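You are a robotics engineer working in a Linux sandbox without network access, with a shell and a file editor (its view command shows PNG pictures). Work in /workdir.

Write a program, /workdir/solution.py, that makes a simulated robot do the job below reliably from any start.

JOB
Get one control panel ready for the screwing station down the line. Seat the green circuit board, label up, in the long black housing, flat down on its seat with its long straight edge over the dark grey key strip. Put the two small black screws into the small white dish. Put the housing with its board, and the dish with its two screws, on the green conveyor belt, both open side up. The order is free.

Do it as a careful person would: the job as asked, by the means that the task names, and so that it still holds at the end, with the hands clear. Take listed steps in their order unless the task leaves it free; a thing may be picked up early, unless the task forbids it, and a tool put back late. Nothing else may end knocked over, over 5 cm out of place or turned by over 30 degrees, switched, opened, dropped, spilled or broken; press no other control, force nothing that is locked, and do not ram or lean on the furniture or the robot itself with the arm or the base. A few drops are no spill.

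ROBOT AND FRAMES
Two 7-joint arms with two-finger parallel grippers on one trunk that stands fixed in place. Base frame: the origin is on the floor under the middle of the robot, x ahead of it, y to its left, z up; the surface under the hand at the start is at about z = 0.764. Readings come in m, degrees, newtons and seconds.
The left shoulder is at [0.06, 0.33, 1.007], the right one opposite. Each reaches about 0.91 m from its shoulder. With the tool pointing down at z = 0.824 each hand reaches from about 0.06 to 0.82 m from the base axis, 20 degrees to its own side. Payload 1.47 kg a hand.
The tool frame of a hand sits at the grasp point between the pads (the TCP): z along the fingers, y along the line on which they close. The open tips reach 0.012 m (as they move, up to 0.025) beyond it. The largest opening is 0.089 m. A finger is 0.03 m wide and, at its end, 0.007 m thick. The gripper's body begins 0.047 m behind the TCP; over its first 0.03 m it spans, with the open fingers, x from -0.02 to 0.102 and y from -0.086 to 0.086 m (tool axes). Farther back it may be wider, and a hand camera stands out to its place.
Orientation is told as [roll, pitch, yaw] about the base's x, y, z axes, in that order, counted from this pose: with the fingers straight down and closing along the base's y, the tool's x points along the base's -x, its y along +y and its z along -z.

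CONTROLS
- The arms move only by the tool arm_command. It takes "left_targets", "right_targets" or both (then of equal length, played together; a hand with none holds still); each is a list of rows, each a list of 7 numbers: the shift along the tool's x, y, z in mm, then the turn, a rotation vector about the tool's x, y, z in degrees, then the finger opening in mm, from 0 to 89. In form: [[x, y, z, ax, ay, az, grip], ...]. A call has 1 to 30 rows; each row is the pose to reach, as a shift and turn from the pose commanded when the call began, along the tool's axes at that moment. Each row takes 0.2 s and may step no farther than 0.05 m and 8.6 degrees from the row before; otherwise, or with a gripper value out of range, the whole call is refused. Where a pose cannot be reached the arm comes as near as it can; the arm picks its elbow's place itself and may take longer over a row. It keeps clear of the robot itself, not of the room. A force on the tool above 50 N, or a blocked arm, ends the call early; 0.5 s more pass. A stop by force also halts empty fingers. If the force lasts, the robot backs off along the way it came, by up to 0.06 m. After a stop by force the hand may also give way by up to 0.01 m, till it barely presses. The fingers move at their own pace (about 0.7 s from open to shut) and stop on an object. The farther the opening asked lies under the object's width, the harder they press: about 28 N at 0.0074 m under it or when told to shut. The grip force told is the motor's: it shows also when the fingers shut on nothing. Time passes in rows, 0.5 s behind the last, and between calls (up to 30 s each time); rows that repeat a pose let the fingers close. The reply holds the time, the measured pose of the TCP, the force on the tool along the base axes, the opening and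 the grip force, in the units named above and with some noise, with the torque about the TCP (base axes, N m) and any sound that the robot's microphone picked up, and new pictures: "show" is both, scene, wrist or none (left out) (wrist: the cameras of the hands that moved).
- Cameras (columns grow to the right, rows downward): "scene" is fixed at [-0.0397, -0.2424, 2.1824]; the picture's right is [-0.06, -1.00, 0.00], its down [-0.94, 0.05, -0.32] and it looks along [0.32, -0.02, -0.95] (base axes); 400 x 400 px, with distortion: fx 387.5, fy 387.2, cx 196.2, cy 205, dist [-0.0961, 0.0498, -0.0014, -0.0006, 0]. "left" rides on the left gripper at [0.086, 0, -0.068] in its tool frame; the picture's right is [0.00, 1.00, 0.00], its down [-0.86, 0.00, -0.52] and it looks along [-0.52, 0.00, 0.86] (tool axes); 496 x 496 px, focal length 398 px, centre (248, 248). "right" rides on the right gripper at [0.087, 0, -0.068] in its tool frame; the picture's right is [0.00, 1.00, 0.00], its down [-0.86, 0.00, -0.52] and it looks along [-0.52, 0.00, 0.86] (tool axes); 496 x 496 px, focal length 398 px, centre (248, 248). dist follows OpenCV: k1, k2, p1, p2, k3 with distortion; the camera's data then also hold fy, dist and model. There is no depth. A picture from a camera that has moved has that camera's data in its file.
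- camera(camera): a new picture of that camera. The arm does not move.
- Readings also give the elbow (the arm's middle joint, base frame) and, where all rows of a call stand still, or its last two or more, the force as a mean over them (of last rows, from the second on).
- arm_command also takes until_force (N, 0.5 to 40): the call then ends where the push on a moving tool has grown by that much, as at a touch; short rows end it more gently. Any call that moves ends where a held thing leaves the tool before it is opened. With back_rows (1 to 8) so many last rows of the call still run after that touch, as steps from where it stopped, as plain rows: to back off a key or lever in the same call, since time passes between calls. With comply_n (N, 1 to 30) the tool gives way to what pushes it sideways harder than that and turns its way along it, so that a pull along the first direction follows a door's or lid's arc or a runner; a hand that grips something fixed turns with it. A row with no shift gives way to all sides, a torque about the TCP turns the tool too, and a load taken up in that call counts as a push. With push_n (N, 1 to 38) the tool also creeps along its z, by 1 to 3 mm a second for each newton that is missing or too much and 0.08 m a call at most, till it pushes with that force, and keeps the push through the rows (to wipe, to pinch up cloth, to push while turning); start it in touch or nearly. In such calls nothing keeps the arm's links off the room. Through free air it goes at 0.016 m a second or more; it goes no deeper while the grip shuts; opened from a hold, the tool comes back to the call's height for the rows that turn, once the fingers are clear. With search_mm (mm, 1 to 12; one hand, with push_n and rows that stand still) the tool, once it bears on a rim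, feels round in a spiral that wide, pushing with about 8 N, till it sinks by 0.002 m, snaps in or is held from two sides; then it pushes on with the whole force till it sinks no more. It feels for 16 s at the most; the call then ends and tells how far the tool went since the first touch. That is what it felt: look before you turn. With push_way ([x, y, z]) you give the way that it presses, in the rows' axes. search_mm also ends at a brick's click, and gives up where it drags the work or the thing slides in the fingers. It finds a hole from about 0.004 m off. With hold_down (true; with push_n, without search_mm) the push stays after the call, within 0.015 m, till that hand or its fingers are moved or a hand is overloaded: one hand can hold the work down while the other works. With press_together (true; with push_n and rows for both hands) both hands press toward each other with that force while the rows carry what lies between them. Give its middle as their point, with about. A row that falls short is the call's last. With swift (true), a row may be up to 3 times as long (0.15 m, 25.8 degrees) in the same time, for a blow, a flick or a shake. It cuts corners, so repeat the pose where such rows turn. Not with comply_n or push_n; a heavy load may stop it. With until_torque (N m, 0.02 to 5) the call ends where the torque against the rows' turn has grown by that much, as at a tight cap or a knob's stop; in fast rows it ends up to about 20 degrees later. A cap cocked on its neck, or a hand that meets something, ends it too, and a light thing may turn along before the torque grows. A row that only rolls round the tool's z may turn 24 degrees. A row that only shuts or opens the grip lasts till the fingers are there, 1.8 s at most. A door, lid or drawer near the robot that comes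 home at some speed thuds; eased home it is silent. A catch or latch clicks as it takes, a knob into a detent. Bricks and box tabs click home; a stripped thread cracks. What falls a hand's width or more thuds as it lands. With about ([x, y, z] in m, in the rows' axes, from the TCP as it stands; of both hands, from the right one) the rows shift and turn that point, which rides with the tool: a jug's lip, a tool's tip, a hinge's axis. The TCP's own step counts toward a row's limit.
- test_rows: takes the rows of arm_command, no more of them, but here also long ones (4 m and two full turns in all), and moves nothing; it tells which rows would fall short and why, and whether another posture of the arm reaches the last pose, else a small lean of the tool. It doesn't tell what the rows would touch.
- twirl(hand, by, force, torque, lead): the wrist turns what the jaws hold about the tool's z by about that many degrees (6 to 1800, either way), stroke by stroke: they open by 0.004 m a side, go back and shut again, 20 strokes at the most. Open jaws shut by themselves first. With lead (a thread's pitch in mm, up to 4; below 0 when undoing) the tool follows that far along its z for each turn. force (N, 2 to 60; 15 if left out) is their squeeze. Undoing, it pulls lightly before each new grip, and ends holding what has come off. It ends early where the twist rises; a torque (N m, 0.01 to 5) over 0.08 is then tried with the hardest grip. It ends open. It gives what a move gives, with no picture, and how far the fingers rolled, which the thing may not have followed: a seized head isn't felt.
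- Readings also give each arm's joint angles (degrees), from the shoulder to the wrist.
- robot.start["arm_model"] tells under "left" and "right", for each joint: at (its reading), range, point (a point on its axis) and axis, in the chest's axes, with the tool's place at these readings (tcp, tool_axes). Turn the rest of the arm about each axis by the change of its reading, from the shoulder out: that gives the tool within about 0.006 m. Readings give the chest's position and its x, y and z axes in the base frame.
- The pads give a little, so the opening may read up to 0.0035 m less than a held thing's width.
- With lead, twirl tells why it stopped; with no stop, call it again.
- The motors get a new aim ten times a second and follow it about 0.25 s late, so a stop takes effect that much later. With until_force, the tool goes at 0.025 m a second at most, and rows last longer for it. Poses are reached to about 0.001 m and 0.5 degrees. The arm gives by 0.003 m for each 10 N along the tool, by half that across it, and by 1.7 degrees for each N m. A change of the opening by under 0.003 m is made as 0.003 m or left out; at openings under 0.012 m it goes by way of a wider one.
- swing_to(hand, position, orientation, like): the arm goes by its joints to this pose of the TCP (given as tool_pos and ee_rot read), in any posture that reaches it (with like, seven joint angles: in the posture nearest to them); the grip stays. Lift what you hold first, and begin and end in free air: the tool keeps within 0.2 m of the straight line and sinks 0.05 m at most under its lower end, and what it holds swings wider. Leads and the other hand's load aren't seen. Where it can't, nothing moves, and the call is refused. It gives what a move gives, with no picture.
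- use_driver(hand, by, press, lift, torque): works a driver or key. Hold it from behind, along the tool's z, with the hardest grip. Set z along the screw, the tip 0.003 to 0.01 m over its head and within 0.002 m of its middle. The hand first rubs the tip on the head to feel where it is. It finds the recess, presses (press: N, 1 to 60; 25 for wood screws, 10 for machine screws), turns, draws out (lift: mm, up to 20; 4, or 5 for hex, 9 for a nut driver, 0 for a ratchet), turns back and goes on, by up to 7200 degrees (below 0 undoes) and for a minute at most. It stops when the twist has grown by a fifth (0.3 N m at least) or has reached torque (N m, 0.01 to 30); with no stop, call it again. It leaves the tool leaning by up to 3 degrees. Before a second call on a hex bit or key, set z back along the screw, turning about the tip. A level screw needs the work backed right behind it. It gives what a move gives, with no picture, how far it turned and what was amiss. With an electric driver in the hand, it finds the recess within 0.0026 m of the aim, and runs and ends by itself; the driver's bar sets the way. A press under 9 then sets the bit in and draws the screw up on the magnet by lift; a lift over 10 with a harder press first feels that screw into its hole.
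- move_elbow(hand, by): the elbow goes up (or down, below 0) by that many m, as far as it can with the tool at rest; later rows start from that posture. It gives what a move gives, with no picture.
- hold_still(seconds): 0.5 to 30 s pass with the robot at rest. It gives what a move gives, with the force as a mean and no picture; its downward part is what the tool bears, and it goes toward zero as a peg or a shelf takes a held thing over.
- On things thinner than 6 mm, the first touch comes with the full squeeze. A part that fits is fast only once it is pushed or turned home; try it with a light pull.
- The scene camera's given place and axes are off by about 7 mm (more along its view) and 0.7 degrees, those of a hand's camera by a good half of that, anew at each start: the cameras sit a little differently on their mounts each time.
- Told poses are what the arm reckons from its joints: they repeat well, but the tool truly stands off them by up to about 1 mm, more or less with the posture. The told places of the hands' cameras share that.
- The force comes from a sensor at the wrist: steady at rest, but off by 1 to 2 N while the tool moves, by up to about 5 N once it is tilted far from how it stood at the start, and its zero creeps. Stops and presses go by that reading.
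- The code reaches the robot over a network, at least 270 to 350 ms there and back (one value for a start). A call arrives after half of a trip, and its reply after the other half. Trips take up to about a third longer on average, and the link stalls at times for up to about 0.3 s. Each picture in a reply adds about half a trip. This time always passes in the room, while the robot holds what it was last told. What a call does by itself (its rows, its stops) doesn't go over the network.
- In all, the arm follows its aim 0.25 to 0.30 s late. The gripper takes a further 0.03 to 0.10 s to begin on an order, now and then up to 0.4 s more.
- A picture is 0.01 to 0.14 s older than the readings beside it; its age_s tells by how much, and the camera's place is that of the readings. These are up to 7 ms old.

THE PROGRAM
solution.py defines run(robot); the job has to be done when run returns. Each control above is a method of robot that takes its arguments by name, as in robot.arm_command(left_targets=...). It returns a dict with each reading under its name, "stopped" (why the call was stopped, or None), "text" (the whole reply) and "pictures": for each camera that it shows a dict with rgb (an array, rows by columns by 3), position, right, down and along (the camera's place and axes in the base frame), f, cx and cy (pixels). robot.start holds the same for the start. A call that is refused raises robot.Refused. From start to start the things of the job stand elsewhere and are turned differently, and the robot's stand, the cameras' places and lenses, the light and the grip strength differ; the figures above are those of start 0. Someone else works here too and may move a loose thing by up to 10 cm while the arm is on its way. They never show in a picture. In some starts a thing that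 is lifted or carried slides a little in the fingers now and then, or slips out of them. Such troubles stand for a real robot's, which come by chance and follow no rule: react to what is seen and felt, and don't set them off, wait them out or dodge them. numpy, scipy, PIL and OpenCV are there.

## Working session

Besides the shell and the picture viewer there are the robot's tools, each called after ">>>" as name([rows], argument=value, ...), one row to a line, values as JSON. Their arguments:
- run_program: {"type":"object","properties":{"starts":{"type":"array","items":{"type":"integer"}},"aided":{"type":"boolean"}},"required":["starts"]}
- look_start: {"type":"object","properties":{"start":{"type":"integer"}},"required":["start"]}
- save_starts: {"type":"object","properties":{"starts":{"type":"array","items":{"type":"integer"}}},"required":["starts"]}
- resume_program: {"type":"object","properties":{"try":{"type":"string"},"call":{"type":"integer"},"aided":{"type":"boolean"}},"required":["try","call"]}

Start 0 reads:
time: 0.0
left_tool_pos: [0.4623, -0.0107, 1.0277]
left_ee_rot: [0.0, 0.0, 0.0]
left_wrist_force: [0.0, 0.0, 0.0]
left_wrist_torque: [0.0, 0.0, 0.0]
left_width: 0.0888
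left_finger_force: 0.1
left_joint angles: [25.0, 9.9, 16.8, 95.3, -2.9, 75.2, -137.7]
left_elbow: [0.144, 0.2741, 1.287]
right_tool_pos: [0.398, -0.5019, 1.0924]
right_ee_rot: [0.1, 0.1, 0.0]
right_wrist_force: [0.0, 0.0, 0.0]
right_wrist_torque: [0.0, 0.0, 0.0]
right_width: 0.0888
right_finger_force: 0.1
right_joint angles: [-67.8, -23.3, 32.2, 115.1, 12.3, 85.1, 141.2]
right_elbow: [0.0582, -0.25, 1.2941]
chest position: [-0.0001, 0.0002, 1.007]
chest axes: [[1.0, 0.0, 0.0], [0.0, 1.0, 0.0], [0.0, 0.0, 1.0]]
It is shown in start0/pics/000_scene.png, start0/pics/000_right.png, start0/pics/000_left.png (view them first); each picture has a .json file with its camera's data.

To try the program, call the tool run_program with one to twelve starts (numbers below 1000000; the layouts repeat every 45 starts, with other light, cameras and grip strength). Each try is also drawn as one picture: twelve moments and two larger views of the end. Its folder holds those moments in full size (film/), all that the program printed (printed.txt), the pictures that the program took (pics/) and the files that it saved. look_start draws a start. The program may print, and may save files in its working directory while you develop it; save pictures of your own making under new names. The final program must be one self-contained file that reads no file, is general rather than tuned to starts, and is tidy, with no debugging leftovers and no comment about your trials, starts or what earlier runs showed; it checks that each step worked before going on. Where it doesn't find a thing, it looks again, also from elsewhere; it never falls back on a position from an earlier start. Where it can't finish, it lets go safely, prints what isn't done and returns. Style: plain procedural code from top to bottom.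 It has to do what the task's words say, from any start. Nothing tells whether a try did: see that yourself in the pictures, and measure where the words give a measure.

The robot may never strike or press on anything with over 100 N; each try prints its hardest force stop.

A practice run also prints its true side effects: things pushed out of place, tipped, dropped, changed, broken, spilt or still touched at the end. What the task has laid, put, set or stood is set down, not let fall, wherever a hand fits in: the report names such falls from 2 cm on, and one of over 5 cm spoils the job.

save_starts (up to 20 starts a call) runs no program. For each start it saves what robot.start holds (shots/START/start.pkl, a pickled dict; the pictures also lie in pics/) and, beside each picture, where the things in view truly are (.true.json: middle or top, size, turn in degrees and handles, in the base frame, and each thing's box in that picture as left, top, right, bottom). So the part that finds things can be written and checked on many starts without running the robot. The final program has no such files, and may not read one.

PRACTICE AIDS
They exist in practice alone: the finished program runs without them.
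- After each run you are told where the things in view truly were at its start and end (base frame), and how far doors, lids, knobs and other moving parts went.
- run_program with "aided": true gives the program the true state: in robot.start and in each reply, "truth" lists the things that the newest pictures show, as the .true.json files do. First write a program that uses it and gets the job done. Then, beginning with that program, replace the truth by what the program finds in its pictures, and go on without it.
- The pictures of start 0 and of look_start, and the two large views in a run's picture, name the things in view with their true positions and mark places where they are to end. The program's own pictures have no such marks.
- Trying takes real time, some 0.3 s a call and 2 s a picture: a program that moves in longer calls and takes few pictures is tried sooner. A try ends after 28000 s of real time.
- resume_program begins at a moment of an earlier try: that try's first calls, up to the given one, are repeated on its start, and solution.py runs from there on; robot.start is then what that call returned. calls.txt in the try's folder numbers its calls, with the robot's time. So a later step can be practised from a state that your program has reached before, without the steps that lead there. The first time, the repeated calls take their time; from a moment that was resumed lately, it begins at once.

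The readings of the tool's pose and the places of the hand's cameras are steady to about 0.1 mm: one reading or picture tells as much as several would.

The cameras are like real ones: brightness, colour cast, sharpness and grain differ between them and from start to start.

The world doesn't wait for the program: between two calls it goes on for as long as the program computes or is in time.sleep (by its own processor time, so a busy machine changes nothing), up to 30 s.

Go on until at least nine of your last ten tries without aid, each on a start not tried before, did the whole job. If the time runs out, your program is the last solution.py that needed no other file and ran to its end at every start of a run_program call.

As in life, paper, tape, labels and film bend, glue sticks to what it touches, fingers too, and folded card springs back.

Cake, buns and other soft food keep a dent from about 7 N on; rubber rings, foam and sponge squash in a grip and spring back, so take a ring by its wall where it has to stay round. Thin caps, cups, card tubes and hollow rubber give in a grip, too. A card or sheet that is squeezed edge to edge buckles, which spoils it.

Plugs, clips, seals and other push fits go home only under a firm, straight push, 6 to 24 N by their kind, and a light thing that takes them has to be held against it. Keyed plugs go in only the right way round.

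```bash
cd /workdir; ls -laR . | head -50; cat start0/pics/*.json; nproc; free -g; python3 -c "import cv2, scipy, numpy; print(cv2.__version__, scipy.__version__, numpy.__version__)"
```

```text
.:
total 16
drwxr-xr-x  4 agent agent 4096 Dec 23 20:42 .
drwxr-xr-x 22 root  root  4096 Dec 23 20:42 ..
drwxr-xr-x  2 agent agent 4096 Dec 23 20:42 pics
drwxr-xr-x  3 agent agent 4096 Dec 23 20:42 start0

./pics:
total 8
drwxr-xr-x 2 agent agent 4096 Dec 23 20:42 .
drwxr-xr-x 4 agent agent 4096 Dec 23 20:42 ..

./start0:
total 12
drwxr-xr-x 3 agent agent 4096 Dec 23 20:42 .
drwxr-xr-x 4 agent agent 4096 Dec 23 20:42 ..
drwxr-xr-x 2 agent agent 4096 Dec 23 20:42 pics

./start0/pics:
total 836
drwxr-xr-x 2 agent agent   4096 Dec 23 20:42 .
drwxr-xr-x 3 agent agent   4096 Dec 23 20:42 ..
-rw-r--r-- 1 agent agent    198 Jan  1  1970 000_left.json
-rw-r--r-- 1 agent agent 312167 Jan  1  1970 000_left.png
-rw-r--r-- 1 agent agent    196 Jan  1  1970 000_right.json
-rw-r--r-- 1 agent agent 289515 Jan  1  1970 000_right.png
-rw-r--r-- 1 agent agent    281 Jan  1  1970 000_scene.json
-rw-r--r-- 1 agent agent 226079 Jan  1  1970 000_scene.png
{"position": [0.3757, -0.0104, 1.0955], "right": [0.0025, 1.0, -0.0012], "down": [0.8558, -0.0015, 0.5173], "along": [0.5172, -0.0023, -0.8558], "f": 397.6, "cx": 248.0, "cy": 248.0, "age_s": 0.021}{"position": [0.3121, -0.5032, 1.1615], "right": [0.0016, 1.0, 0.0012], "down": [0.8566, -0.0019, 0.5159], "along": [0.5159, 0.0002, -0.8566], "f": 397.6, "cx": 248.0, "cy": 248.0, "age_s": 0.032}{"position": [-0.0397, -0.2424, 2.1824], "right": [-0.0572, -0.9984, 0.0], "down": [-0.9443, 0.0541, -0.3248], "along": [0.3242, -0.0186, -0.9458], "f": 387.5, "cx": 196.2, "cy": 205.0, "fy": 387.2, "dist": [-0.0961, 0.0498, -0.0014, -0.0006, 0], "model": "radial",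 "age_s": 0.032}2
               total        used        free      shared  buff/cache   available
Mem:               3           0           3           0           0           3
Swap:              0           0           0
4.12.0 1.16.1 2.3.5
```

View /workdir/start0/pics/000_scene.png

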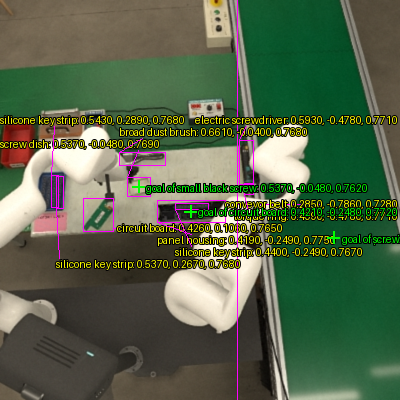

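View /workdir/start0/pics/000_right.png

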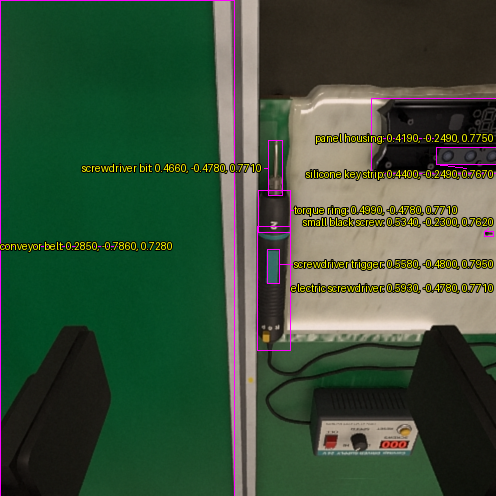

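View /workdir/start0/pics/000_left.png

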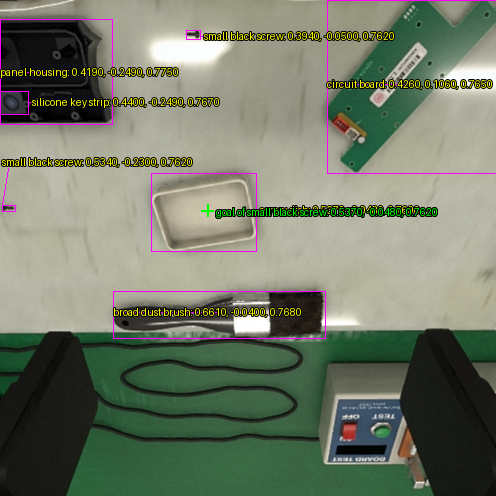

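>>> save_starts(starts=[0,1,2,3,4,5,6,7,8,9,10,11,12,13,14,15,16,17,18,19])

```text
shots/0: start.pkl, pics/000_scene.true.json, pics/000_right.true.json, pics/000_left.true.json
shots/1: start.pkl, pics/000_scene.true.json, pics/000_right.true.json, pics/000_left.true.json
shots/2: start.pkl, pics/000_scene.true.json, pics/000_right.true.json, pics/000_left.true.json
shots/3: start.pkl, pics/000_scene.true.json, pics/000_right.true.json, pics/000_left.true.json
shots/4: start.pkl, pics/000_scene.true.json, pics/000_right.true.json, pics/000_left.true.json
shots/5: start.pkl, pics/000_scene.true.json, pics/000_right.true.json, pics/000_left.true.json
shots/6: start.pkl, pics/000_scene.true.json, pics/000_right.true.json, pics/000_left.true.json
shots/7: start.pkl, pics/000_scene.true.json, pics/000_right.true.json, pics/000_left.true.json
shots/8: start.pkl, pics/000_scene.true.json, pics/000_right.true.json, pics/000_left.true.json
shots/9: start.pkl, pics/000_scene.true.json, pics/000_right.true.json, pics/000_left.true.json
shots/10: start.pkl, pics/000_scene.true.json, pics/000_right.true.json, pics/000_left.true.json
shots/11: start.pkl, pics/000_scene.true.json, pics/000_right.true.json, pics/000_left.true.json
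shots/12: start.pkl, pics/000_scene.true.json, pics/000_right.true.json, pics/000_left.true.json
shots/13: start.pkl, pics/000_scene.true.json, pics/000_right.true.json, pics/000_left.true.json
shots/14: start.pkl, pics/000_scene.true.json, pics/000_right.true.json, pics/000_left.true.json
shots/15: start.pkl, pics/000_scene.true.json, pics/000_right.true.json, pics/000_left.true.json
shots/16: start.pkl, pics/000_scene.true.json, pics/000_right.true.json, pics/000_left.true.json
shots/17: start.pkl, pics/000_scene.true.json, pics/000_right.true.json, pics/000_left.true.json
shots/18: start.pkl, pics/000_scene.true.json, pics/000_right.true.json, pics/000_left.true.json
shots/19: start.pkl, pics/000_scene.true.json, pics/000_right.true.json, pics/000_left.true.json
```

```bash
cd /workdir; ls -R shots/0; python3 -c "
import pickle, json
s=pickle.load(open('shots/0/start.pkl','rb'))
for k,v in s.items():
    if k=='pictures':
        for c,p in v.items(): print(c,{a:(b.shape if a=='rgb' else b) for a,b in p.items()})
    else: print(k,':',v)
"; cat shots/0/pics/000_scene.true.json; echo; cat shots/0/pics/000_left.true.json; echo; cat shots/0/pics/000_right.true.json
```

```text
shots/0:
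pics
start.pkl

shots/0/pics:
000_left.json
000_left.png
000_left.true.json
000_right.json
000_right.png
000_right.true.json
000_scene.json
000_scene.png
000_scene.true.json
stopped : None
text : time: 0.0
left_tool_pos: [0.4623, -0.0107, 1.0277]
left_ee_rot: [0.0, 0.0, 0.0]
left_wrist_force: [0.0, 0.0, 0.0]
left_wrist_torque: [0.0, 0.0, 0.0]
left_width: 0.0888
left_finger_force: 0.1
left_joint angles: [25.0, 9.9, 16.8, 95.3, -2.9, 75.2, -137.7]
left_elbow: [0.144, 0.2741, 1.287]
right_tool_pos: [0.398, -0.5019, 1.0924]
right_ee_rot: [0.1, 0.1, 0.0]
right_wrist_force: [0.0, 0.0, 0.0]
right_wrist_torque: [0.0, 0.0, 0.0]
right_width: 0.0888
right_finger_force: 0.1
right_joint angles: [-67.8, -23.3, 32.2, 115.1, 12.3, 85.1, 141.2]
right_elbow: [0.0582, -0.25, 1.2941]
chest position: [-0.0001, 0.0002, 1.007]
chest axes: [[1.0, 0.0, 0.0], [0.0, 1.0, 0.0], [0.0, 0.0, 1.0]]
time : 0.0
left_tool_pos : [0.4623, -0.0107, 1.0277]
left_ee_rot : [0.0, 0.0, 0.0]
left_wrist_force : [0.0, 0.0, 0.0]
left_wrist_torque : [0.0, 0.0, 0.0]
left_width : 0.0888
left_finger_force : 0.1
left_joint angles : [25.0, 9.9, 16.8, 95.3, -2.9, 75.2, -137.7]
left_elbow : [0.144, 0.2741, 1.287]
right_tool_pos : [0.398, -0.5019, 1.0924]
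right_ee_rot : [0.1, 0.1, 0.0]
right_wrist_force : [0.0, 0.0, 0.0]
right_wrist_torque : [0.0, 0.0, 0.0]
right_width : 0.0888
right_finger_force : 0.1
right_joint angles : [-67.8, -23.3, 32.2, 115.1, 12.3, 85.1, 141.2]
right_elbow : [0.0582, -0.25, 1.2941]
chest position : [-0.0001, 0.0002, 1.007]
chest axes : [[1.0, 0.0, 0.0], [0.0, 1.0, 0.0], [0.0, 0.0, 1.0]]
scene {'position': array([-0.0397, -0.2424,  2.1824]), 'right': array([-0.0572, -0.9984,  0.    ]), 'down': array([-0.9443,  0.0541, -0.3248]), 'along': array([ 0.3242, -0.0186, -0.9458]), 'f': 387.5, 'cx': 196.2, 'cy': 205.0, 'fy': 387.2, 'dist': array([-0.0961,  0.0498, -0.0014, -0.0006,  0.    ]), 'model': 'radial', 'age_s': 0.032, 'rgb': (400, 400, 3)}
right {'position': array([ 0.3121, -0.5032,  1.1615]), 'right': array([0.0016, 1.    , 0.0012]), 'down': array([ 0.8566, -0.0019,  0.5159]), 'along': array([ 5.159e-01,  2.000e-04, -8.566e-01]), 'f': 397.6, 'cx': 248.0, 'cy': 248.0, 'age_s': 0.032, 'rgb': (496, 496, 3)}
left {'position': array([ 0.3757, -0.0104,  1.0955]), 'right': array([ 0.0025,  1.    , -0.0012]), 'down': array([ 0.8558, -0.0015,  0.5173]), 'along': array([ 0.5172, -0.0023, -0.8558]), 'f': 397.6, 'cx': 248.0, 'cy': 248.0, 'age_s': 0.021, 'rgb': (496, 496, 3)}
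arm_model : {'left': {'at': [25.01, 9.91, 16.81, 95.3, -2.94, 75.21, -137.71], 'range': [[-175.0, 175.0], [-116.0, 118.0], [-175.0, 175.0], [-3.0, 181.0], [-175.0, 175.0], [-95.0, 178.0], [-175.0, 175.0]], 'point': [[0.06, 0.33, 0.0], [0.06, 0.33, 0.0], [0.1057, 0.3087, 0.2886], [0.1441, 0.274, 0.28], [0.4062, 0.0406, 0.2675], [0.4062, 0.0406, 0.2675], [0.4624, -0.0106, 0.1705]], 'axis': [[0.0, 0.0, -1.0], [0.4228, 0.9062, 0.0], [-0.156, 0.0728, -0.9851], [0.6629, 0.747, -0.0498], [-0.7147, 0.6513, 0.255], [0.6735, 0.7392, -0.0001], [-0.0002, 0.0003, 1.0]], 'slides': [False, False, False, False, False, False, False], 'tcp': [0.4624, -0.0107, 0.0207], 'tool_axes': [[-1.0, 0.0008, -0.0002], [0.0008, 1.0, -0.0003], [0.0002, -0.0003, -1.0]]}, 'right': {'at': [-67.78, -23.3, 32.25, 115.11, 12.28, 85.15, 141.23], 'range': [[-175.0, 175.0], [-116.0, 118.0], [-175.0, 175.0], [-3.0, 181.0], [-175.0, 175.0], [-95.0, 178.0], [-175.0, 175.0]], 'point': [[0.06, -0.33, 0.0], [0.06, -0.33, 0.0], [0.0162, -0.2227, 0.2691], [0.0575, -0.2499, 0.2867], [0.339, -0.4548, 0.3324], [0.339, -0.4548, 0.3324], [0.3981, -0.5022, 0.2352]], 'axis': [[0.0, 0.0, 1.0], [0.9257, 0.3782, 0.0], [-0.1496, 0.3661, 0.9185], [0.5976, 0.7735, -0.211], [0.7768, -0.6238, -0.0869], [0.6262, 0.7797, 0.0008], [-0.0013, 0.0021, -1.0]], 'slides': [False, False, False, False, False, False, False], 'tcp': [0.3979, -0.5019, 0.0854], 'tool_axes': [[-1.0, 0.0001, 0.0013], [0.0001, 1.0, 0.0021], [-0.0013, 0.0021, -1.0]]}}
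{"time_s": 0.0, "things": [{"name": "circuit board", "centre": [0.426, 0.106, 0.765], "size": [0.148, 0.059, 0.011], "yaw": -37.0, "tilt": 0, "foot_top_z": [0.76, 0.771], "box": [83, 198, 113, 231]}, {"name": "board seat", "top": [0.421, -0.248, 0.772], "size": [0.15, 0.062], "yaw": -90.0}, {"name": "small black screw", "centre": [0.394, -0.05, 0.762], "size": [0.006, 0.006, 0.01], "yaw": -177.0, "tilt": 79, "foot_top_z": [0.757, 0.766]}, {"name": "screw dish", "top": [0.537, -0.048, 0.762], "size": [0.073, 0.048], "yaw": 100.0}, {"name": "small black screw", "centre": [0.534, -0.23, 0.762], "size": [0.006, 0.006, 0.01], "yaw": 147.0, "tilt": 79, "foot_top_z": [0.757, 0.766]}, {"name": "panel housing", "centre": [0.419, -0.249, 0.775], "size": [0.264, 0.07, 0.03], "yaw": -90.0, "tilt": 0, "foot_top_z": [0.76, 0.79], "box": [157, 200, 225, 222]}, {"name": "conveyor belt", "centre": [0.285, -0.786, 0.728], "size": [0.5, 3.19, 0.072], "yaw": -90.0, "tilt": 0, "foot_top_z": [0.692, 0.764], "box": [237, -5, 402, 414]}, {"name": "screw dish", "centre": [0.537, -0.048, 0.769], "size": [0.085, 0.06, 0.018], "yaw": 100.0, "tilt": 0, "foot_top_z": [0.76, 0.778], "box": [127, 177, 150, 196]}, {"name": "broad dust brush", "centre": [0.661, -0.04, 0.768], "size": [0.22, 0.051, 0.017], "yaw": 92.0, "tilt": 0, "foot_top_z": [0.76, 0.777], "handles": [[0.663, -0.104, 0.768]], "box": [119, 152, 165, 165]}, {"name": "screwdriver bit", "centre": [0.466, -0.478, 0.771], "moves": "turns", "axis": [1.0, 0.0, 0.0], "pivot": [0.463, -0.478, 0.771], "now": -0.0, "shut_open": [0.0, 360.0]}, {"name": "torque ring", "centre": [0.499, -0.478, 0.771], "handles": [[0.498, -0.478, 0.771]], "moves": "turns", "axis": [1.0, 0.0, 0.0], "pivot": [0.498, -0.478, 0.771], "now": -0.0, "shut_open": [-90.0, 90.0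], "box": [244, 183, 253, 194]}, {"name": "screwdriver trigger", "centre": [0.558, -0.48, 0.795], "handles": [[0.541, -0.48, 0.799]], "moves": "turns", "axis": [0.0, -1.0, -0.07], "pivot": [0.58, -0.479, 0.791], "now": -0.0, "shut_open": [0.0, 9.0]}, {"name": "silicone key strip", "centre": [0.44, -0.249, 0.767], "size": [0.131, 0.016, 0.009], "yaw": -90.0, "tilt": 0, "foot_top_z": [0.762, 0.771], "box": [175, 203, 208, 209]}, {"name": "electric screwdriver", "centre": [0.593, -0.478, 0.771], "size": [0.036, 0.036, 0.228], "yaw": -90.0, "tilt": 90, "foot_top_z": [0.752, 0.79], "box": [239, 140, 253, 184]}, {"name": "silicone key strip", "centre": [0.537, 0.267, 0.768], "size": [0.131, 0.016, 0.009], "yaw": -2.0, "tilt": 0, "foot_top_z": [0.764, 0.773], "box": [56, 176, 63, 208]}, {"name": "silicone key strip", "centre": [0.543, 0.289, 0.768], "size": [0.131, 0.016, 0.009], "yaw": -1.0, "tilt": 0, "foot_top_z": [0.764, 0.773], "box": [51, 175, 58, 207]}]}
{"time_s": 0.0, "things": [{"name": "circuit board", "centre": [0.426, 0.106, 0.765], "size": [0.148, 0.059, 0.011], "yaw": -37.0, "tilt": 0, "foot_top_z": [0.76, 0.771], "box": [327, 0, 496, 173]}, {"name": "board seat", "top": [0.421, -0.248, 0.772], "size": [0.15, 0.062], "yaw": -90.0}, {"name": "small black screw", "centre": [0.394, -0.05, 0.762], "size": [0.006, 0.006, 0.01], "yaw": -177.0, "tilt": 79, "foot_top_z": [0.757, 0.766], "box": [186, 30, 200, 39]}, {"name": "screw dish", "top": [0.537, -0.048, 0.762], "size": [0.073, 0.048], "yaw": 100.0}, {"name": "small black screw", "centre": [0.534, -0.23, 0.762], "size": [0.006, 0.006, 0.01], "yaw": 147.0, "tilt": 79, "foot_top_z": [0.757, 0.766], "box": [2, 205, 15, 211]}, {"name": "panel housing", "centre": [0.419, -0.249, 0.775], "size": [0.264, 0.07, 0.03], "yaw":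 -90.0, "tilt": 0, "foot_top_z": [0.76, 0.79], "box": [0, 19, 112, 124]}, {"name": "conveyor belt", "centre": [0.285, -0.786, 0.728], "size": [0.5, 3.19, 0.072], "yaw": -90.0, "tilt": 0, "foot_top_z": [0.692, 0.764]}, {"name": "screw dish", "centre": [0.537, -0.048, 0.769], "size": [0.085, 0.06, 0.018], "yaw": 100.0, "tilt": 0, "foot_top_z": [0.76, 0.778], "box": [151, 173, 256, 251]}, {"name": "broad dust brush", "centre": [0.661, -0.04, 0.768], "size": [0.22, 0.051, 0.017], "yaw": 92.0, "tilt": 0, "foot_top_z": [0.76, 0.777], "handles": [[0.663, -0.104, 0.768]], "box": [113, 291, 325, 338]}, {"name": "screwdriver bit", "centre": [0.466, -0.478, 0.771], "moves": "turns", "axis": [1.0, 0.0, 0.0], "pivot": [0.463, -0.478, 0.771], "now": -0.0, "shut_open": [0.0, 360.0]}, {"name": "torque ring", "centre": [0.499, -0.478, 0.771], "handles": [[0.498, -0.478, 0.771]], "moves": "turns", "axis": [1.0, 0.0, 0.0], "pivot": [0.498, -0.478, 0.771], "now": -0.0, "shut_open": [-90.0, 90.0]}, {"name": "screwdriver trigger", "centre": [0.558, -0.48, 0.795], "handles": [[0.541, -0.48, 0.799]], "moves": "turns", "axis": [0.0, -1.0, -0.07], "pivot": [0.58, -0.479, 0.791], "now": -0.0, "shut_open": [0.0, 9.0]}, {"name": "silicone key strip", "centre": [0.44, -0.249, 0.767], "size": [0.131, 0.016, 0.009], "yaw": -90.0, "tilt": 0, "foot_top_z": [0.762, 0.771], "box": [0, 91, 28, 114]}, {"name": "electric screwdriver", "centre": [0.593, -0.478, 0.771], "size": [0.036, 0.036, 0.228], "yaw": -90.0, "tilt": 90, "foot_top_z": [0.752, 0.79]}, {"name": "silicone key strip", "centre": [0.537, 0.267, 0.768], "size": [0.131, 0.016, 0.009], "yaw": -2.0, "tilt": 0, "foot_top_z": [0.764, 0.773]}, {"name": "silicone key strip", "centre": [0.543, 0.289, 0.768], "size": [0.131, 0.016, 0.009], "yaw": -1.0, "tilt":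 0, "foot_top_z": [0.764, 0.773]}]}
{"time_s": 0.0, "things": [{"name": "circuit board", "centre": [0.426, 0.106, 0.765], "size": [0.148, 0.059, 0.011], "yaw": -37.0, "tilt": 0, "foot_top_z": [0.76, 0.771]}, {"name": "board seat", "top": [0.421, -0.248, 0.772], "size": [0.15, 0.062], "yaw": -90.0}, {"name": "small black screw", "centre": [0.394, -0.05, 0.762], "size": [0.006, 0.006, 0.01], "yaw": -177.0, "tilt": 79, "foot_top_z": [0.757, 0.766]}, {"name": "screw dish", "top": [0.537, -0.048, 0.762], "size": [0.073, 0.048], "yaw": 100.0}, {"name": "small black screw", "centre": [0.534, -0.23, 0.762], "size": [0.006, 0.006, 0.01], "yaw": 147.0, "tilt": 79, "foot_top_z": [0.757, 0.766], "box": [484, 231, 493, 236]}, {"name": "panel housing", "centre": [0.419, -0.249, 0.775], "size": [0.264, 0.07, 0.03], "yaw": -90.0, "tilt": 0, "foot_top_z": [0.76, 0.79], "box": [371, 98, 496, 173]}, {"name": "conveyor belt", "centre": [0.285, -0.786, 0.728], "size": [0.5, 3.19, 0.072], "yaw": -90.0, "tilt": 0, "foot_top_z": [0.692, 0.764], "box": [0, 0, 234, 496]}, {"name": "screw dish", "centre": [0.537, -0.048, 0.769], "size": [0.085, 0.06, 0.018], "yaw": 100.0, "tilt": 0, "foot_top_z": [0.76, 0.778]}, {"name": "broad dust brush", "centre": [0.661, -0.04, 0.768], "size": [0.22, 0.051, 0.017], "yaw": 92.0, "tilt": 0, "foot_top_z": [0.76, 0.777], "handles": [[0.663, -0.104, 0.768]]}, {"name": "screwdriver bit", "centre": [0.466, -0.478, 0.771], "moves": "turns", "axis": [1.0, 0.0, 0.0], "pivot": [0.463, -0.478, 0.771], "now": -0.0, "shut_open": [0.0, 360.0], "box": [268, 140, 282, 195]}, {"name": "torque ring", "centre": [0.499, -0.478, 0.771], "handles": [[0.498, -0.478, 0.771]], "moves": "turns", "axis": [1.0, 0.0, 0.0], "pivot": [0.498, -0.478, 0.771], "now": -0.0, "shut_open": [-90.0,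 90.0], "box": [258, 190, 290, 232]}, {"name": "screwdriver trigger", "centre": [0.558, -0.48, 0.795], "handles": [[0.541, -0.48, 0.799]], "moves": "turns", "axis": [0.0, -1.0, -0.07], "pivot": [0.58, -0.479, 0.791], "now": -0.0, "shut_open": [0.0, 9.0], "box": [267, 249, 279, 283]}, {"name": "silicone key strip", "centre": [0.44, -0.249, 0.767], "size": [0.131, 0.016, 0.009], "yaw": -90.0, "tilt": 0, "foot_top_z": [0.762, 0.771], "box": [436, 147, 496, 164]}, {"name": "electric screwdriver", "centre": [0.593, -0.478, 0.771], "size": [0.036, 0.036, 0.228], "yaw": -90.0, "tilt": 90, "foot_top_z": [0.752, 0.79], "box": [257, 226, 290, 350]}, {"name": "silicone key strip", "centre": [0.537, 0.267, 0.768], "size": [0.131, 0.016, 0.009], "yaw": -2.0, "tilt": 0, "foot_top_z": [0.764, 0.773]}, {"name": "silicone key strip", "centre": [0.543, 0.289, 0.768], "size": [0.131, 0.016, 0.009], "yaw": -1.0, "tilt": 0, "foot_top_z": [0.764, 0.773]}]}
```

>>> save_starts(starts=[20,21,22,23,24,25,26,27,28,29,30,31,32,33,34,35,36,37,38,39])

```text
shots/20: start.pkl, pics/000_scene.true.json, pics/000_right.true.json, pics/000_left.true.json
shots/21: start.pkl, pics/000_scene.true.json, pics/000_right.true.json, pics/000_left.true.json
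shots/22: start.pkl, pics/000_scene.true.json, pics/000_right.true.json, pics/000_left.true.json
shots/23: start.pkl, pics/000_scene.true.json, pics/000_right.true.json, pics/000_left.true.json
shots/24: start.pkl, pics/000_scene.true.json, pics/000_right.true.json, pics/000_left.true.json
shots/25: start.pkl, pics/000_scene.true.json, pics/000_right.true.json, pics/000_left.true.json
shots/26: start.pkl, pics/000_scene.true.json, pics/000_right.true.json, pics/000_left.true.json
shots/27: start.pkl, pics/000_scene.true.json, pics/000_right.true.json, pics/000_left.true.json
shots/28: start.pkl, pics/000_scene.true.json, pics/000_right.true.json, pics/000_left.true.json
shots/29: start.pkl, pics/000_scene.true.json, pics/000_right.true.json, pics/000_left.true.json
shots/30: start.pkl, pics/000_scene.true.json, pics/000_right.true.json, pics/000_left.true.json
shots/31: start.pkl, pics/000_scene.true.json, pics/000_right.true.json, pics/000_left.true.json
shots/32: start.pkl, pics/000_scene.true.json, pics/000_right.true.json, pics/000_left.true.json
shots/33: start.pkl, pics/000_scene.true.json, pics/000_right.true.json, pics/000_left.true.json
shots/34: start.pkl, pics/000_scene.true.json, pics/000_right.true.json, pics/000_left.true.json
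shots/35: start.pkl, pics/000_scene.true.json, pics/000_right.true.json, pics/000_left.true.json
shots/36: start.pkl, pics/000_scene.true.json, pics/000_right.true.json, pics/000_left.true.json
shots/37: start.pkl, pics/000_scene.true.json, pics/000_right.true.json, pics/000_left.true.json
shots/38: start.pkl, pics/000_scene.true.json, pics/000_right.true.json, pics/000_left.true.json
shots/39: start.pkl, pics/000_scene.true.json, pics/000_right.true.json, pics/000_left.true.json
```

>>> save_starts(starts=[40,41,42,43,44])

```text
shots/40: start.pkl, pics/000_scene.true.json, pics/000_right.true.json, pics/000_left.true.json
shots/41: start.pkl, pics/000_scene.true.json, pics/000_right.true.json, pics/000_left.true.json
shots/42: start.pkl, pics/000_scene.true.json, pics/000_right.true.json, pics/000_left.true.json
shots/43: start.pkl, pics/000_scene.true.json, pics/000_right.true.json, pics/000_left.true.json
shots/44: start.pkl, pics/000_scene.true.json, pics/000_right.true.json, pics/000_left.true.json
```

```bash
cd /workdir; mkdir -p dev view; cat > dev/mont.py <<'E'
import cv2, numpy as np, sys
def mont(files, out, cols=3, scale=1.0):
    ims=[cv2.imread(f) if isinstance(f,str) else f for f in files]
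    ims=[cv2.resize(i,None,fx=scale,fy=scale,interpolation=cv2.INTER_CUBIC if scale>1 else cv2.INTER_AREA) for i in ims]
    h=max(i.shape[0] for i in ims); w=max(i.shape[1] for i in ims)
    rows=(len(ims)+cols-1)//cols
    M=np.zeros((rows*h,cols*w,3),np.uint8)
    for k,i in enumerate(ims):
        M[(k//cols)*h:(k//cols)*h+i.shape[0],(k%cols)*w:(k%cols)*w+i.shape[1]]=i
    cv2.imwrite(out,M)
if __name__=='__main__':
    mont(sys.argv[4:],sys.argv[1],int(sys.argv[2]),float(sys.argv[3]))
E
python3 dev/mont.py view/a.png 1 2.5 shots/0/pics/000_scene.png; python3 dev/mont.py view/b.png 3 1 shots/{1,2,3,4,5,6}/pics/000_scene.png; python3 dev/mont.py view/c.png 3 1 shots/{0,1,2,3,4,5}/pics/000_left.png
```

```text
(no output)
```

View /workdir/view/a.png

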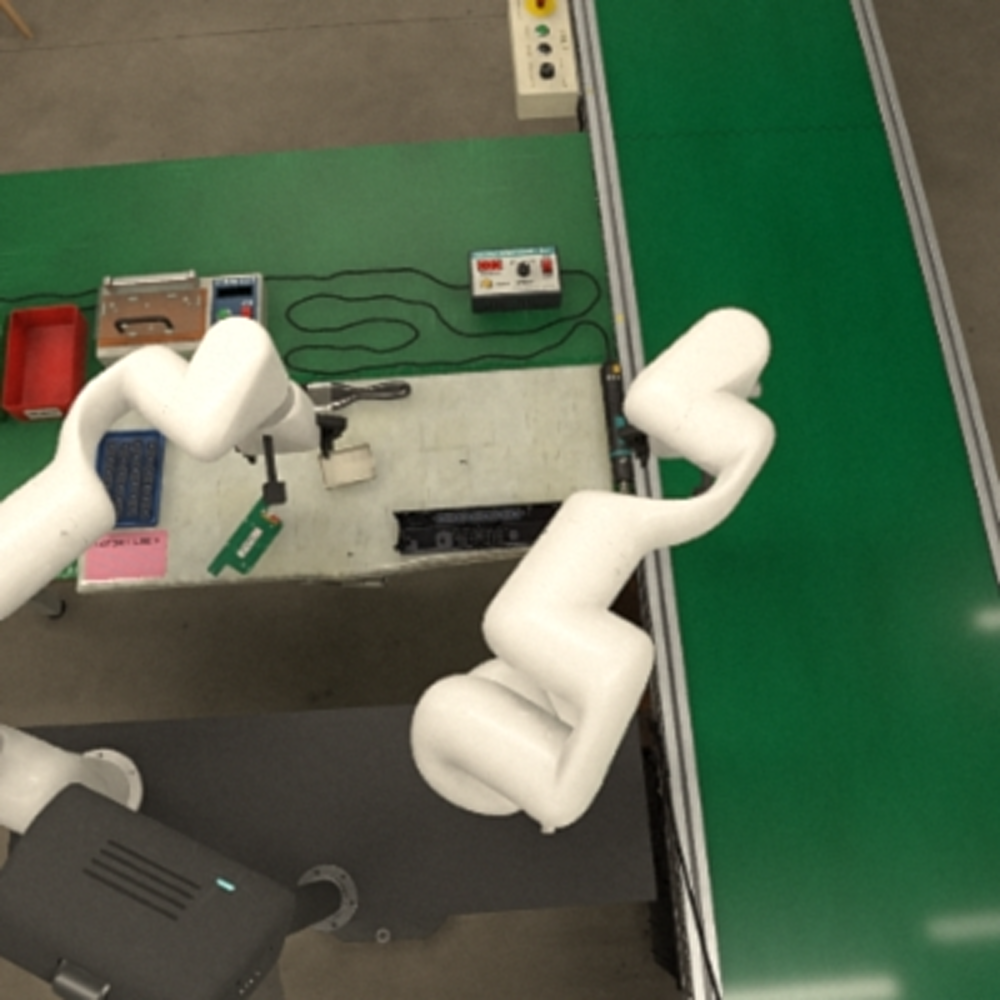

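View /workdir/view/b.png

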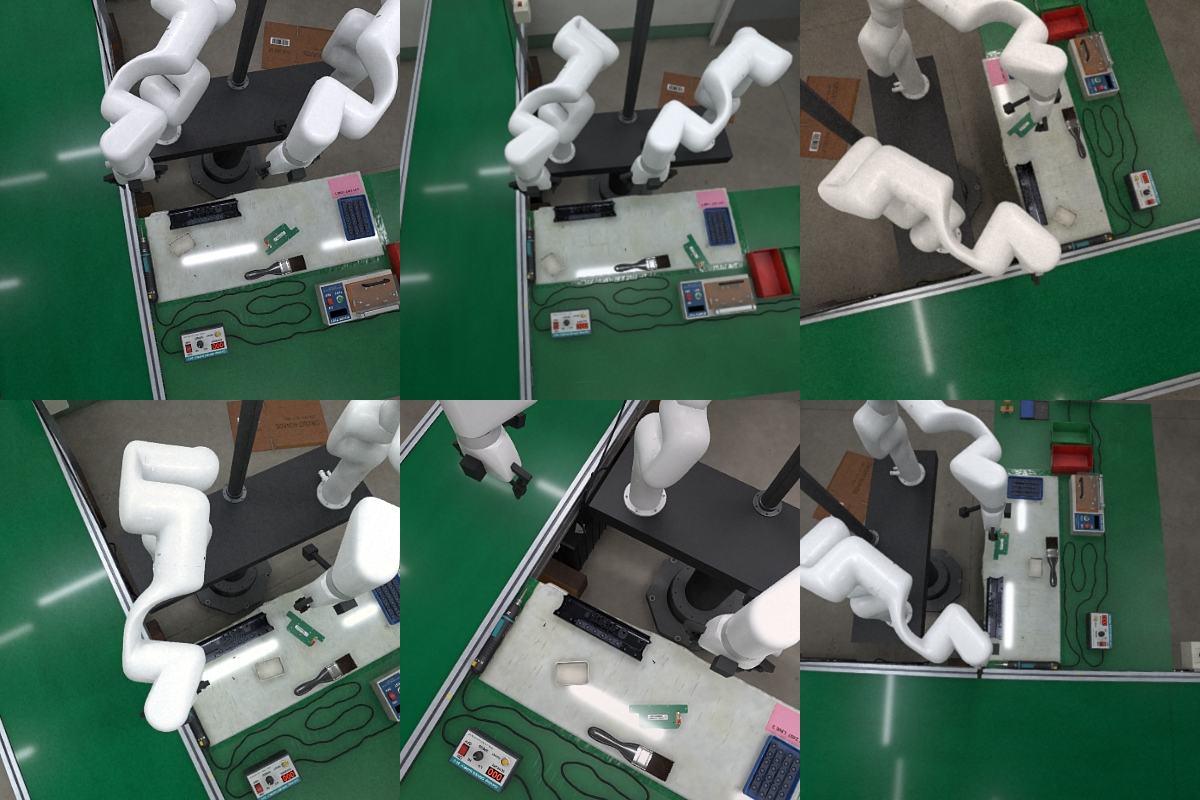

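View /workdir/view/c.png

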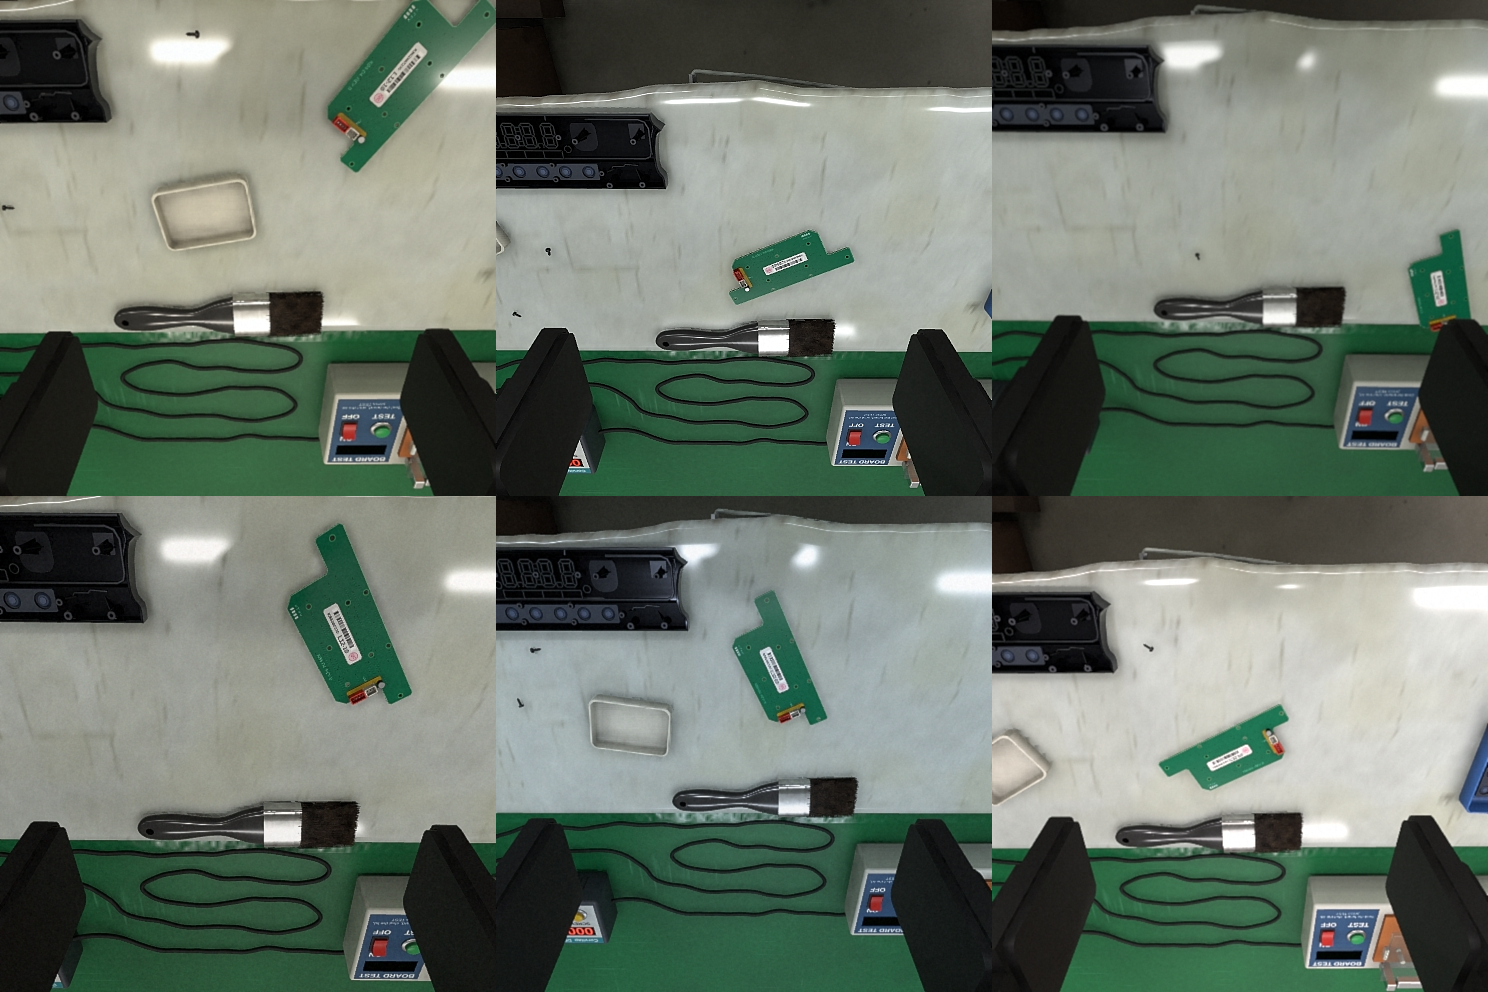

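```bash
cd /workdir; cat > dev/tab.py <<'E'
import json,pickle
for s in range(45):
    T=json.load(open(f'shots/{s}/pics/000_scene.true.json'))['things']
    st=pickle.load(open(f'shots/{s}/start.pkl','rb'))
    o=f'{s:2d} '
    for n,ab in (('circuit board','B'),('panel housing','H'),('screw dish','D'),('small black screw','s'),('conveyor belt','C'),('broad dust brush','br')):
        for t in T:
            if t['name']==n and 'centre' in t:
                o+=f"{ab}({t['centre'][0]:.2f},{t['centre'][1]:.2f},{t['yaw']:.0f}) "
    b=[t for t in T if t['name']=='circuit board']
    print(o, b[0]['foot_top_z'][0] if b else None)
E
python3 dev/tab.py
```

```text
 0 B(0.43,0.11,-37) H(0.42,-0.25,-90) D(0.54,-0.05,100) s(0.39,-0.05,-177) s(0.53,-0.23,147) C(0.28,-0.79,-90) br(0.66,-0.04,92)  0.76
 1 B(0.55,0.00,-64) H(0.42,-0.25,-90) D(0.51,-0.34,111) s(0.54,-0.26,108) C(0.28,-0.79,-90) br(0.66,-0.04,92)  0.76
 2 B(0.58,0.18,22) H(0.37,-0.25,-90) D(0.57,-0.39,-149) s(0.43,-0.35,25) C(0.23,-0.79,-90) br(0.61,-0.04,92)  0.76
 3 B(0.47,0.03,31) H(0.42,-0.25,-90) D(0.53,-0.36,-44) C(0.28,-0.79,-90) br(0.66,-0.04,92)  0.76
 4 B(0.45,-0.03,26) H(0.37,-0.25,-90) D(0.51,-0.19,81) s(0.43,-0.27,-178) s(0.48,-0.31,-91) C(0.23,-0.79,-90) br(0.61,-0.04,92)  0.76
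 5 B(0.60,-0.01,118) H(0.47,-0.25,-90) D(0.61,-0.26,-59) s(0.48,-0.09,-25) C(0.34,-0.79,-90) br(0.71,-0.04,92)  0.76
 6 B(0.49,-0.02,87) H(0.47,-0.30,-90) D(0.64,-0.12,88) s(0.59,-0.42,94) s(0.55,-0.31,-73) C(0.34,-0.84,-90) br(0.71,-0.09,92)  0.76
 7 B(0.45,-0.04,151) H(0.42,-0.25,-90) D(0.62,-0.33,-117) s(0.48,-0.13,151) C(0.28,-0.79,-90) br(0.66,-0.04,92)  0.76
 8 B(0.48,0.01,24) H(0.42,-0.25,-90) D(0.57,-0.32,-89) C(0.28,-0.79,-90) br(0.66,-0.04,92)  0.76
 9 B(0.60,0.16,-25) H(0.47,-0.25,-90) D(0.64,-0.33,-11) C(0.34,-0.79,-90) br(0.71,-0.04,92)  0.76
10 B(0.49,0.03,-137) H(0.42,-0.25,-90) D(0.52,-0.39,-29) s(0.51,-0.25,94) s(0.61,-0.10,-7) C(0.28,-0.79,-90) br(0.66,-0.04,92)  0.76
11 B(0.58,0.12,3) H(0.42,-0.25,-90) D(0.57,-0.34,-78) C(0.28,-0.79,-90) br(0.66,-0.04,92)  0.76
12 B(0.50,0.15,120) H(0.42,-0.25,-90) D(0.55,-0.39,28) s(0.47,-0.29,-45) s(0.54,-0.10,-124) C(0.28,-0.79,-90) br(0.66,-0.04,92)  0.76
13 B(0.47,0.07,-115) H(0.37,-0.25,-90) D(0.47,-0.21,41) C(0.23,-0.79,-90) br(0.61,-0.04,92)  0.76
14 B(0.48,-0.01,-166) H(0.37,-0.25,-90) D(0.60,-0.26,125) s(0.48,-0.27,-16) s(0.34,0.09,36) C(0.23,-0.79,-90) br(0.61,-0.04,92)  0.76
15 B(0.54,-0.04,-177) H(0.42,-0.25,-90) D(0.62,-0.28,-2) s(0.54,-0.14,-161) C(0.28,-0.79,-90) br(0.66,-0.04,92)  0.76
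16 B(0.52,0.09,3) H(0.47,-0.25,-90) D(0.70,-0.32,-104) C(0.34,-0.79,-90)  0.76
17 B(0.54,-0.01,51) H(0.47,-0.30,-90) D(0.70,-0.37,76) s(0.43,-0.14,61) C(0.34,-0.84,-90)  0.76
18 B(0.51,0.07,-170) H(0.47,-0.25,-90) D(0.61,-0.39,18) C(0.34,-0.79,-90)  0.76
19 B(0.50,0.04,-66) H(0.37,-0.25,-90) D(0.50,-0.37,22) C(0.23,-0.79,-90) br(0.61,-0.04,92)  0.76
20 B(0.51,-0.08,146) H(0.47,-0.30,-90) D(0.64,-0.34,16) s(0.54,-0.21,168) C(0.34,-0.84,-90) br(0.71,-0.09,92)  0.76
21 B(0.56,0.13,-165) H(0.42,-0.30,-90) D(0.63,-0.32,110) s(0.58,-0.35,47) C(0.28,-0.84,-90) br(0.66,-0.09,92)  0.76
22 B(0.54,-0.05,-95) H(0.42,-0.25,-90) D(0.63,-0.25,-105) s(0.50,-0.30,-167) s(0.45,-0.06,-105) C(0.28,-0.79,-90) br(0.66,-0.04,92)  0.76
23 B(0.62,0.16,-41) H(0.42,-0.25,-90) D(0.60,-0.31,101) s(0.40,-0.39,-122) s(0.48,-0.37,-63) C(0.28,-0.79,-90) br(0.66,-0.04,92)  0.76
24 B(0.53,0.09,7) H(0.47,-0.25,-90) D(0.59,-0.40,-175) C(0.34,-0.79,-90)  0.76
25 B(0.47,-0.01,84) H(0.42,-0.25,-90) D(0.65,-0.30,66) s(0.59,-0.26,160) C(0.28,-0.79,-90) br(0.66,-0.04,92)  0.76
26 B(0.53,0.10,-137) H(0.42,-0.25,-90) D(0.58,-0.35,132) s(0.62,-0.22,-177) s(0.54,-0.07,-93) C(0.28,-0.79,-90) br(0.66,-0.04,92)  0.76
27 B(0.59,0.09,178) H(0.47,-0.25,-90) D(0.58,-0.29,81) s(0.61,-0.20,-44) s(0.63,-0.13,3) C(0.34,-0.79,-90) br(0.71,-0.04,92)  0.76
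28 B(0.39,-0.03,-43) H(0.37,-0.30,-90) D(0.61,-0.37,-108) s(0.50,-0.17,111) s(0.56,-0.07,-145) C(0.23,-0.84,-90) br(0.61,-0.09,92)  0.76
29 B(0.44,0.17,-9) H(0.42,-0.25,-90) D(0.55,-0.10,25) s(0.47,-0.10,149) s(0.56,-0.36,-28) C(0.28,-0.79,-90) br(0.66,-0.04,92)  0.76
30 B(0.49,0.12,-105) H(0.47,-0.25,-90) D(0.69,-0.38,-157) s(0.56,-0.14,143) C(0.34,-0.79,-90) br(0.71,-0.04,92)  0.76
31 B(0.45,-0.03,158) H(0.42,-0.25,-90) D(0.58,-0.33,-76) s(0.56,-0.15,-52) s(0.58,-0.12,-169) C(0.28,-0.79,-90) br(0.66,-0.04,92)  0.76
32 B(0.53,-0.03,-72) H(0.47,-0.30,-90) D(0.61,-0.33,-71) s(0.65,-0.21,98) C(0.34,-0.84,-90) br(0.71,-0.09,92)  0.76
33 B(0.53,0.12,-176) H(0.47,-0.25,-90) D(0.61,-0.20,-93) C(0.34,-0.79,-90) br(0.71,-0.04,92)  0.76
34 B(0.46,0.06,-178) H(0.42,-0.25,-90) D(0.56,-0.30,15) s(0.57,-0.06,5) C(0.28,-0.79,-90) br(0.66,-0.04,92)  0.76
35 B(0.57,0.11,-9) H(0.47,-0.30,-90) D(0.61,-0.32,85) s(0.49,-0.06,107) C(0.34,-0.84,-90) br(0.71,-0.09,92)  0.76
36 B(0.40,0.02,64) H(0.37,-0.30,-90) D(0.53,-0.34,85) s(0.45,-0.27,0) s(0.49,-0.26,-145) C(0.23,-0.84,-90) br(0.61,-0.09,92)  0.76
37 B(0.51,0.19,-7) H(0.37,-0.25,-90) D(0.58,-0.28,-170) s(0.45,-0.32,-163) s(0.47,-0.14,150) C(0.23,-0.79,-90) br(0.61,-0.04,92)  0.76
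38 B(0.49,-0.05,-159) H(0.42,-0.25,-90) D(0.62,-0.21,-100) s(0.68,-0.28,164) s(0.48,-0.17,113) C(0.28,-0.79,-90) br(0.66,-0.04,92)  0.76
39 B(0.43,0.09,56) H(0.37,-0.30,-90) D(0.60,-0.40,33) s(0.57,-0.04,-63) s(0.50,-0.09,-21) C(0.23,-0.84,-90) br(0.61,-0.09,92)  0.76
40 B(0.50,0.15,-147) H(0.47,-0.25,-90) D(0.62,-0.40,11) C(0.34,-0.79,-90)  0.76
41 B(0.36,-0.02,82) H(0.37,-0.25,-90) D(0.51,-0.32,-58) s(0.58,-0.41,129) s(0.57,-0.38,-11) C(0.23,-0.79,-90) br(0.61,-0.04,92)  0.76
42 B(0.48,0.00,95) H(0.47,-0.25,-90) D(0.68,-0.34,167) s(0.61,-0.26,-28) C(0.34,-0.79,-90) br(0.71,-0.04,92)  0.76
43 B(0.49,0.14,-78) H(0.47,-0.25,-90) D(0.62,-0.14,134) s(0.52,0.00,156) s(0.50,-0.08,88) C(0.34,-0.79,-90) br(0.71,-0.04,92)  0.76
44 B(0.64,0.18,-3) H(0.52,-0.25,-90) D(0.62,-0.28,172) s(0.62,-0.14,164) s(0.50,-0.08,-30) C(0.39,-0.79,-90) br(0.76,-0.04,92)  0.76
```

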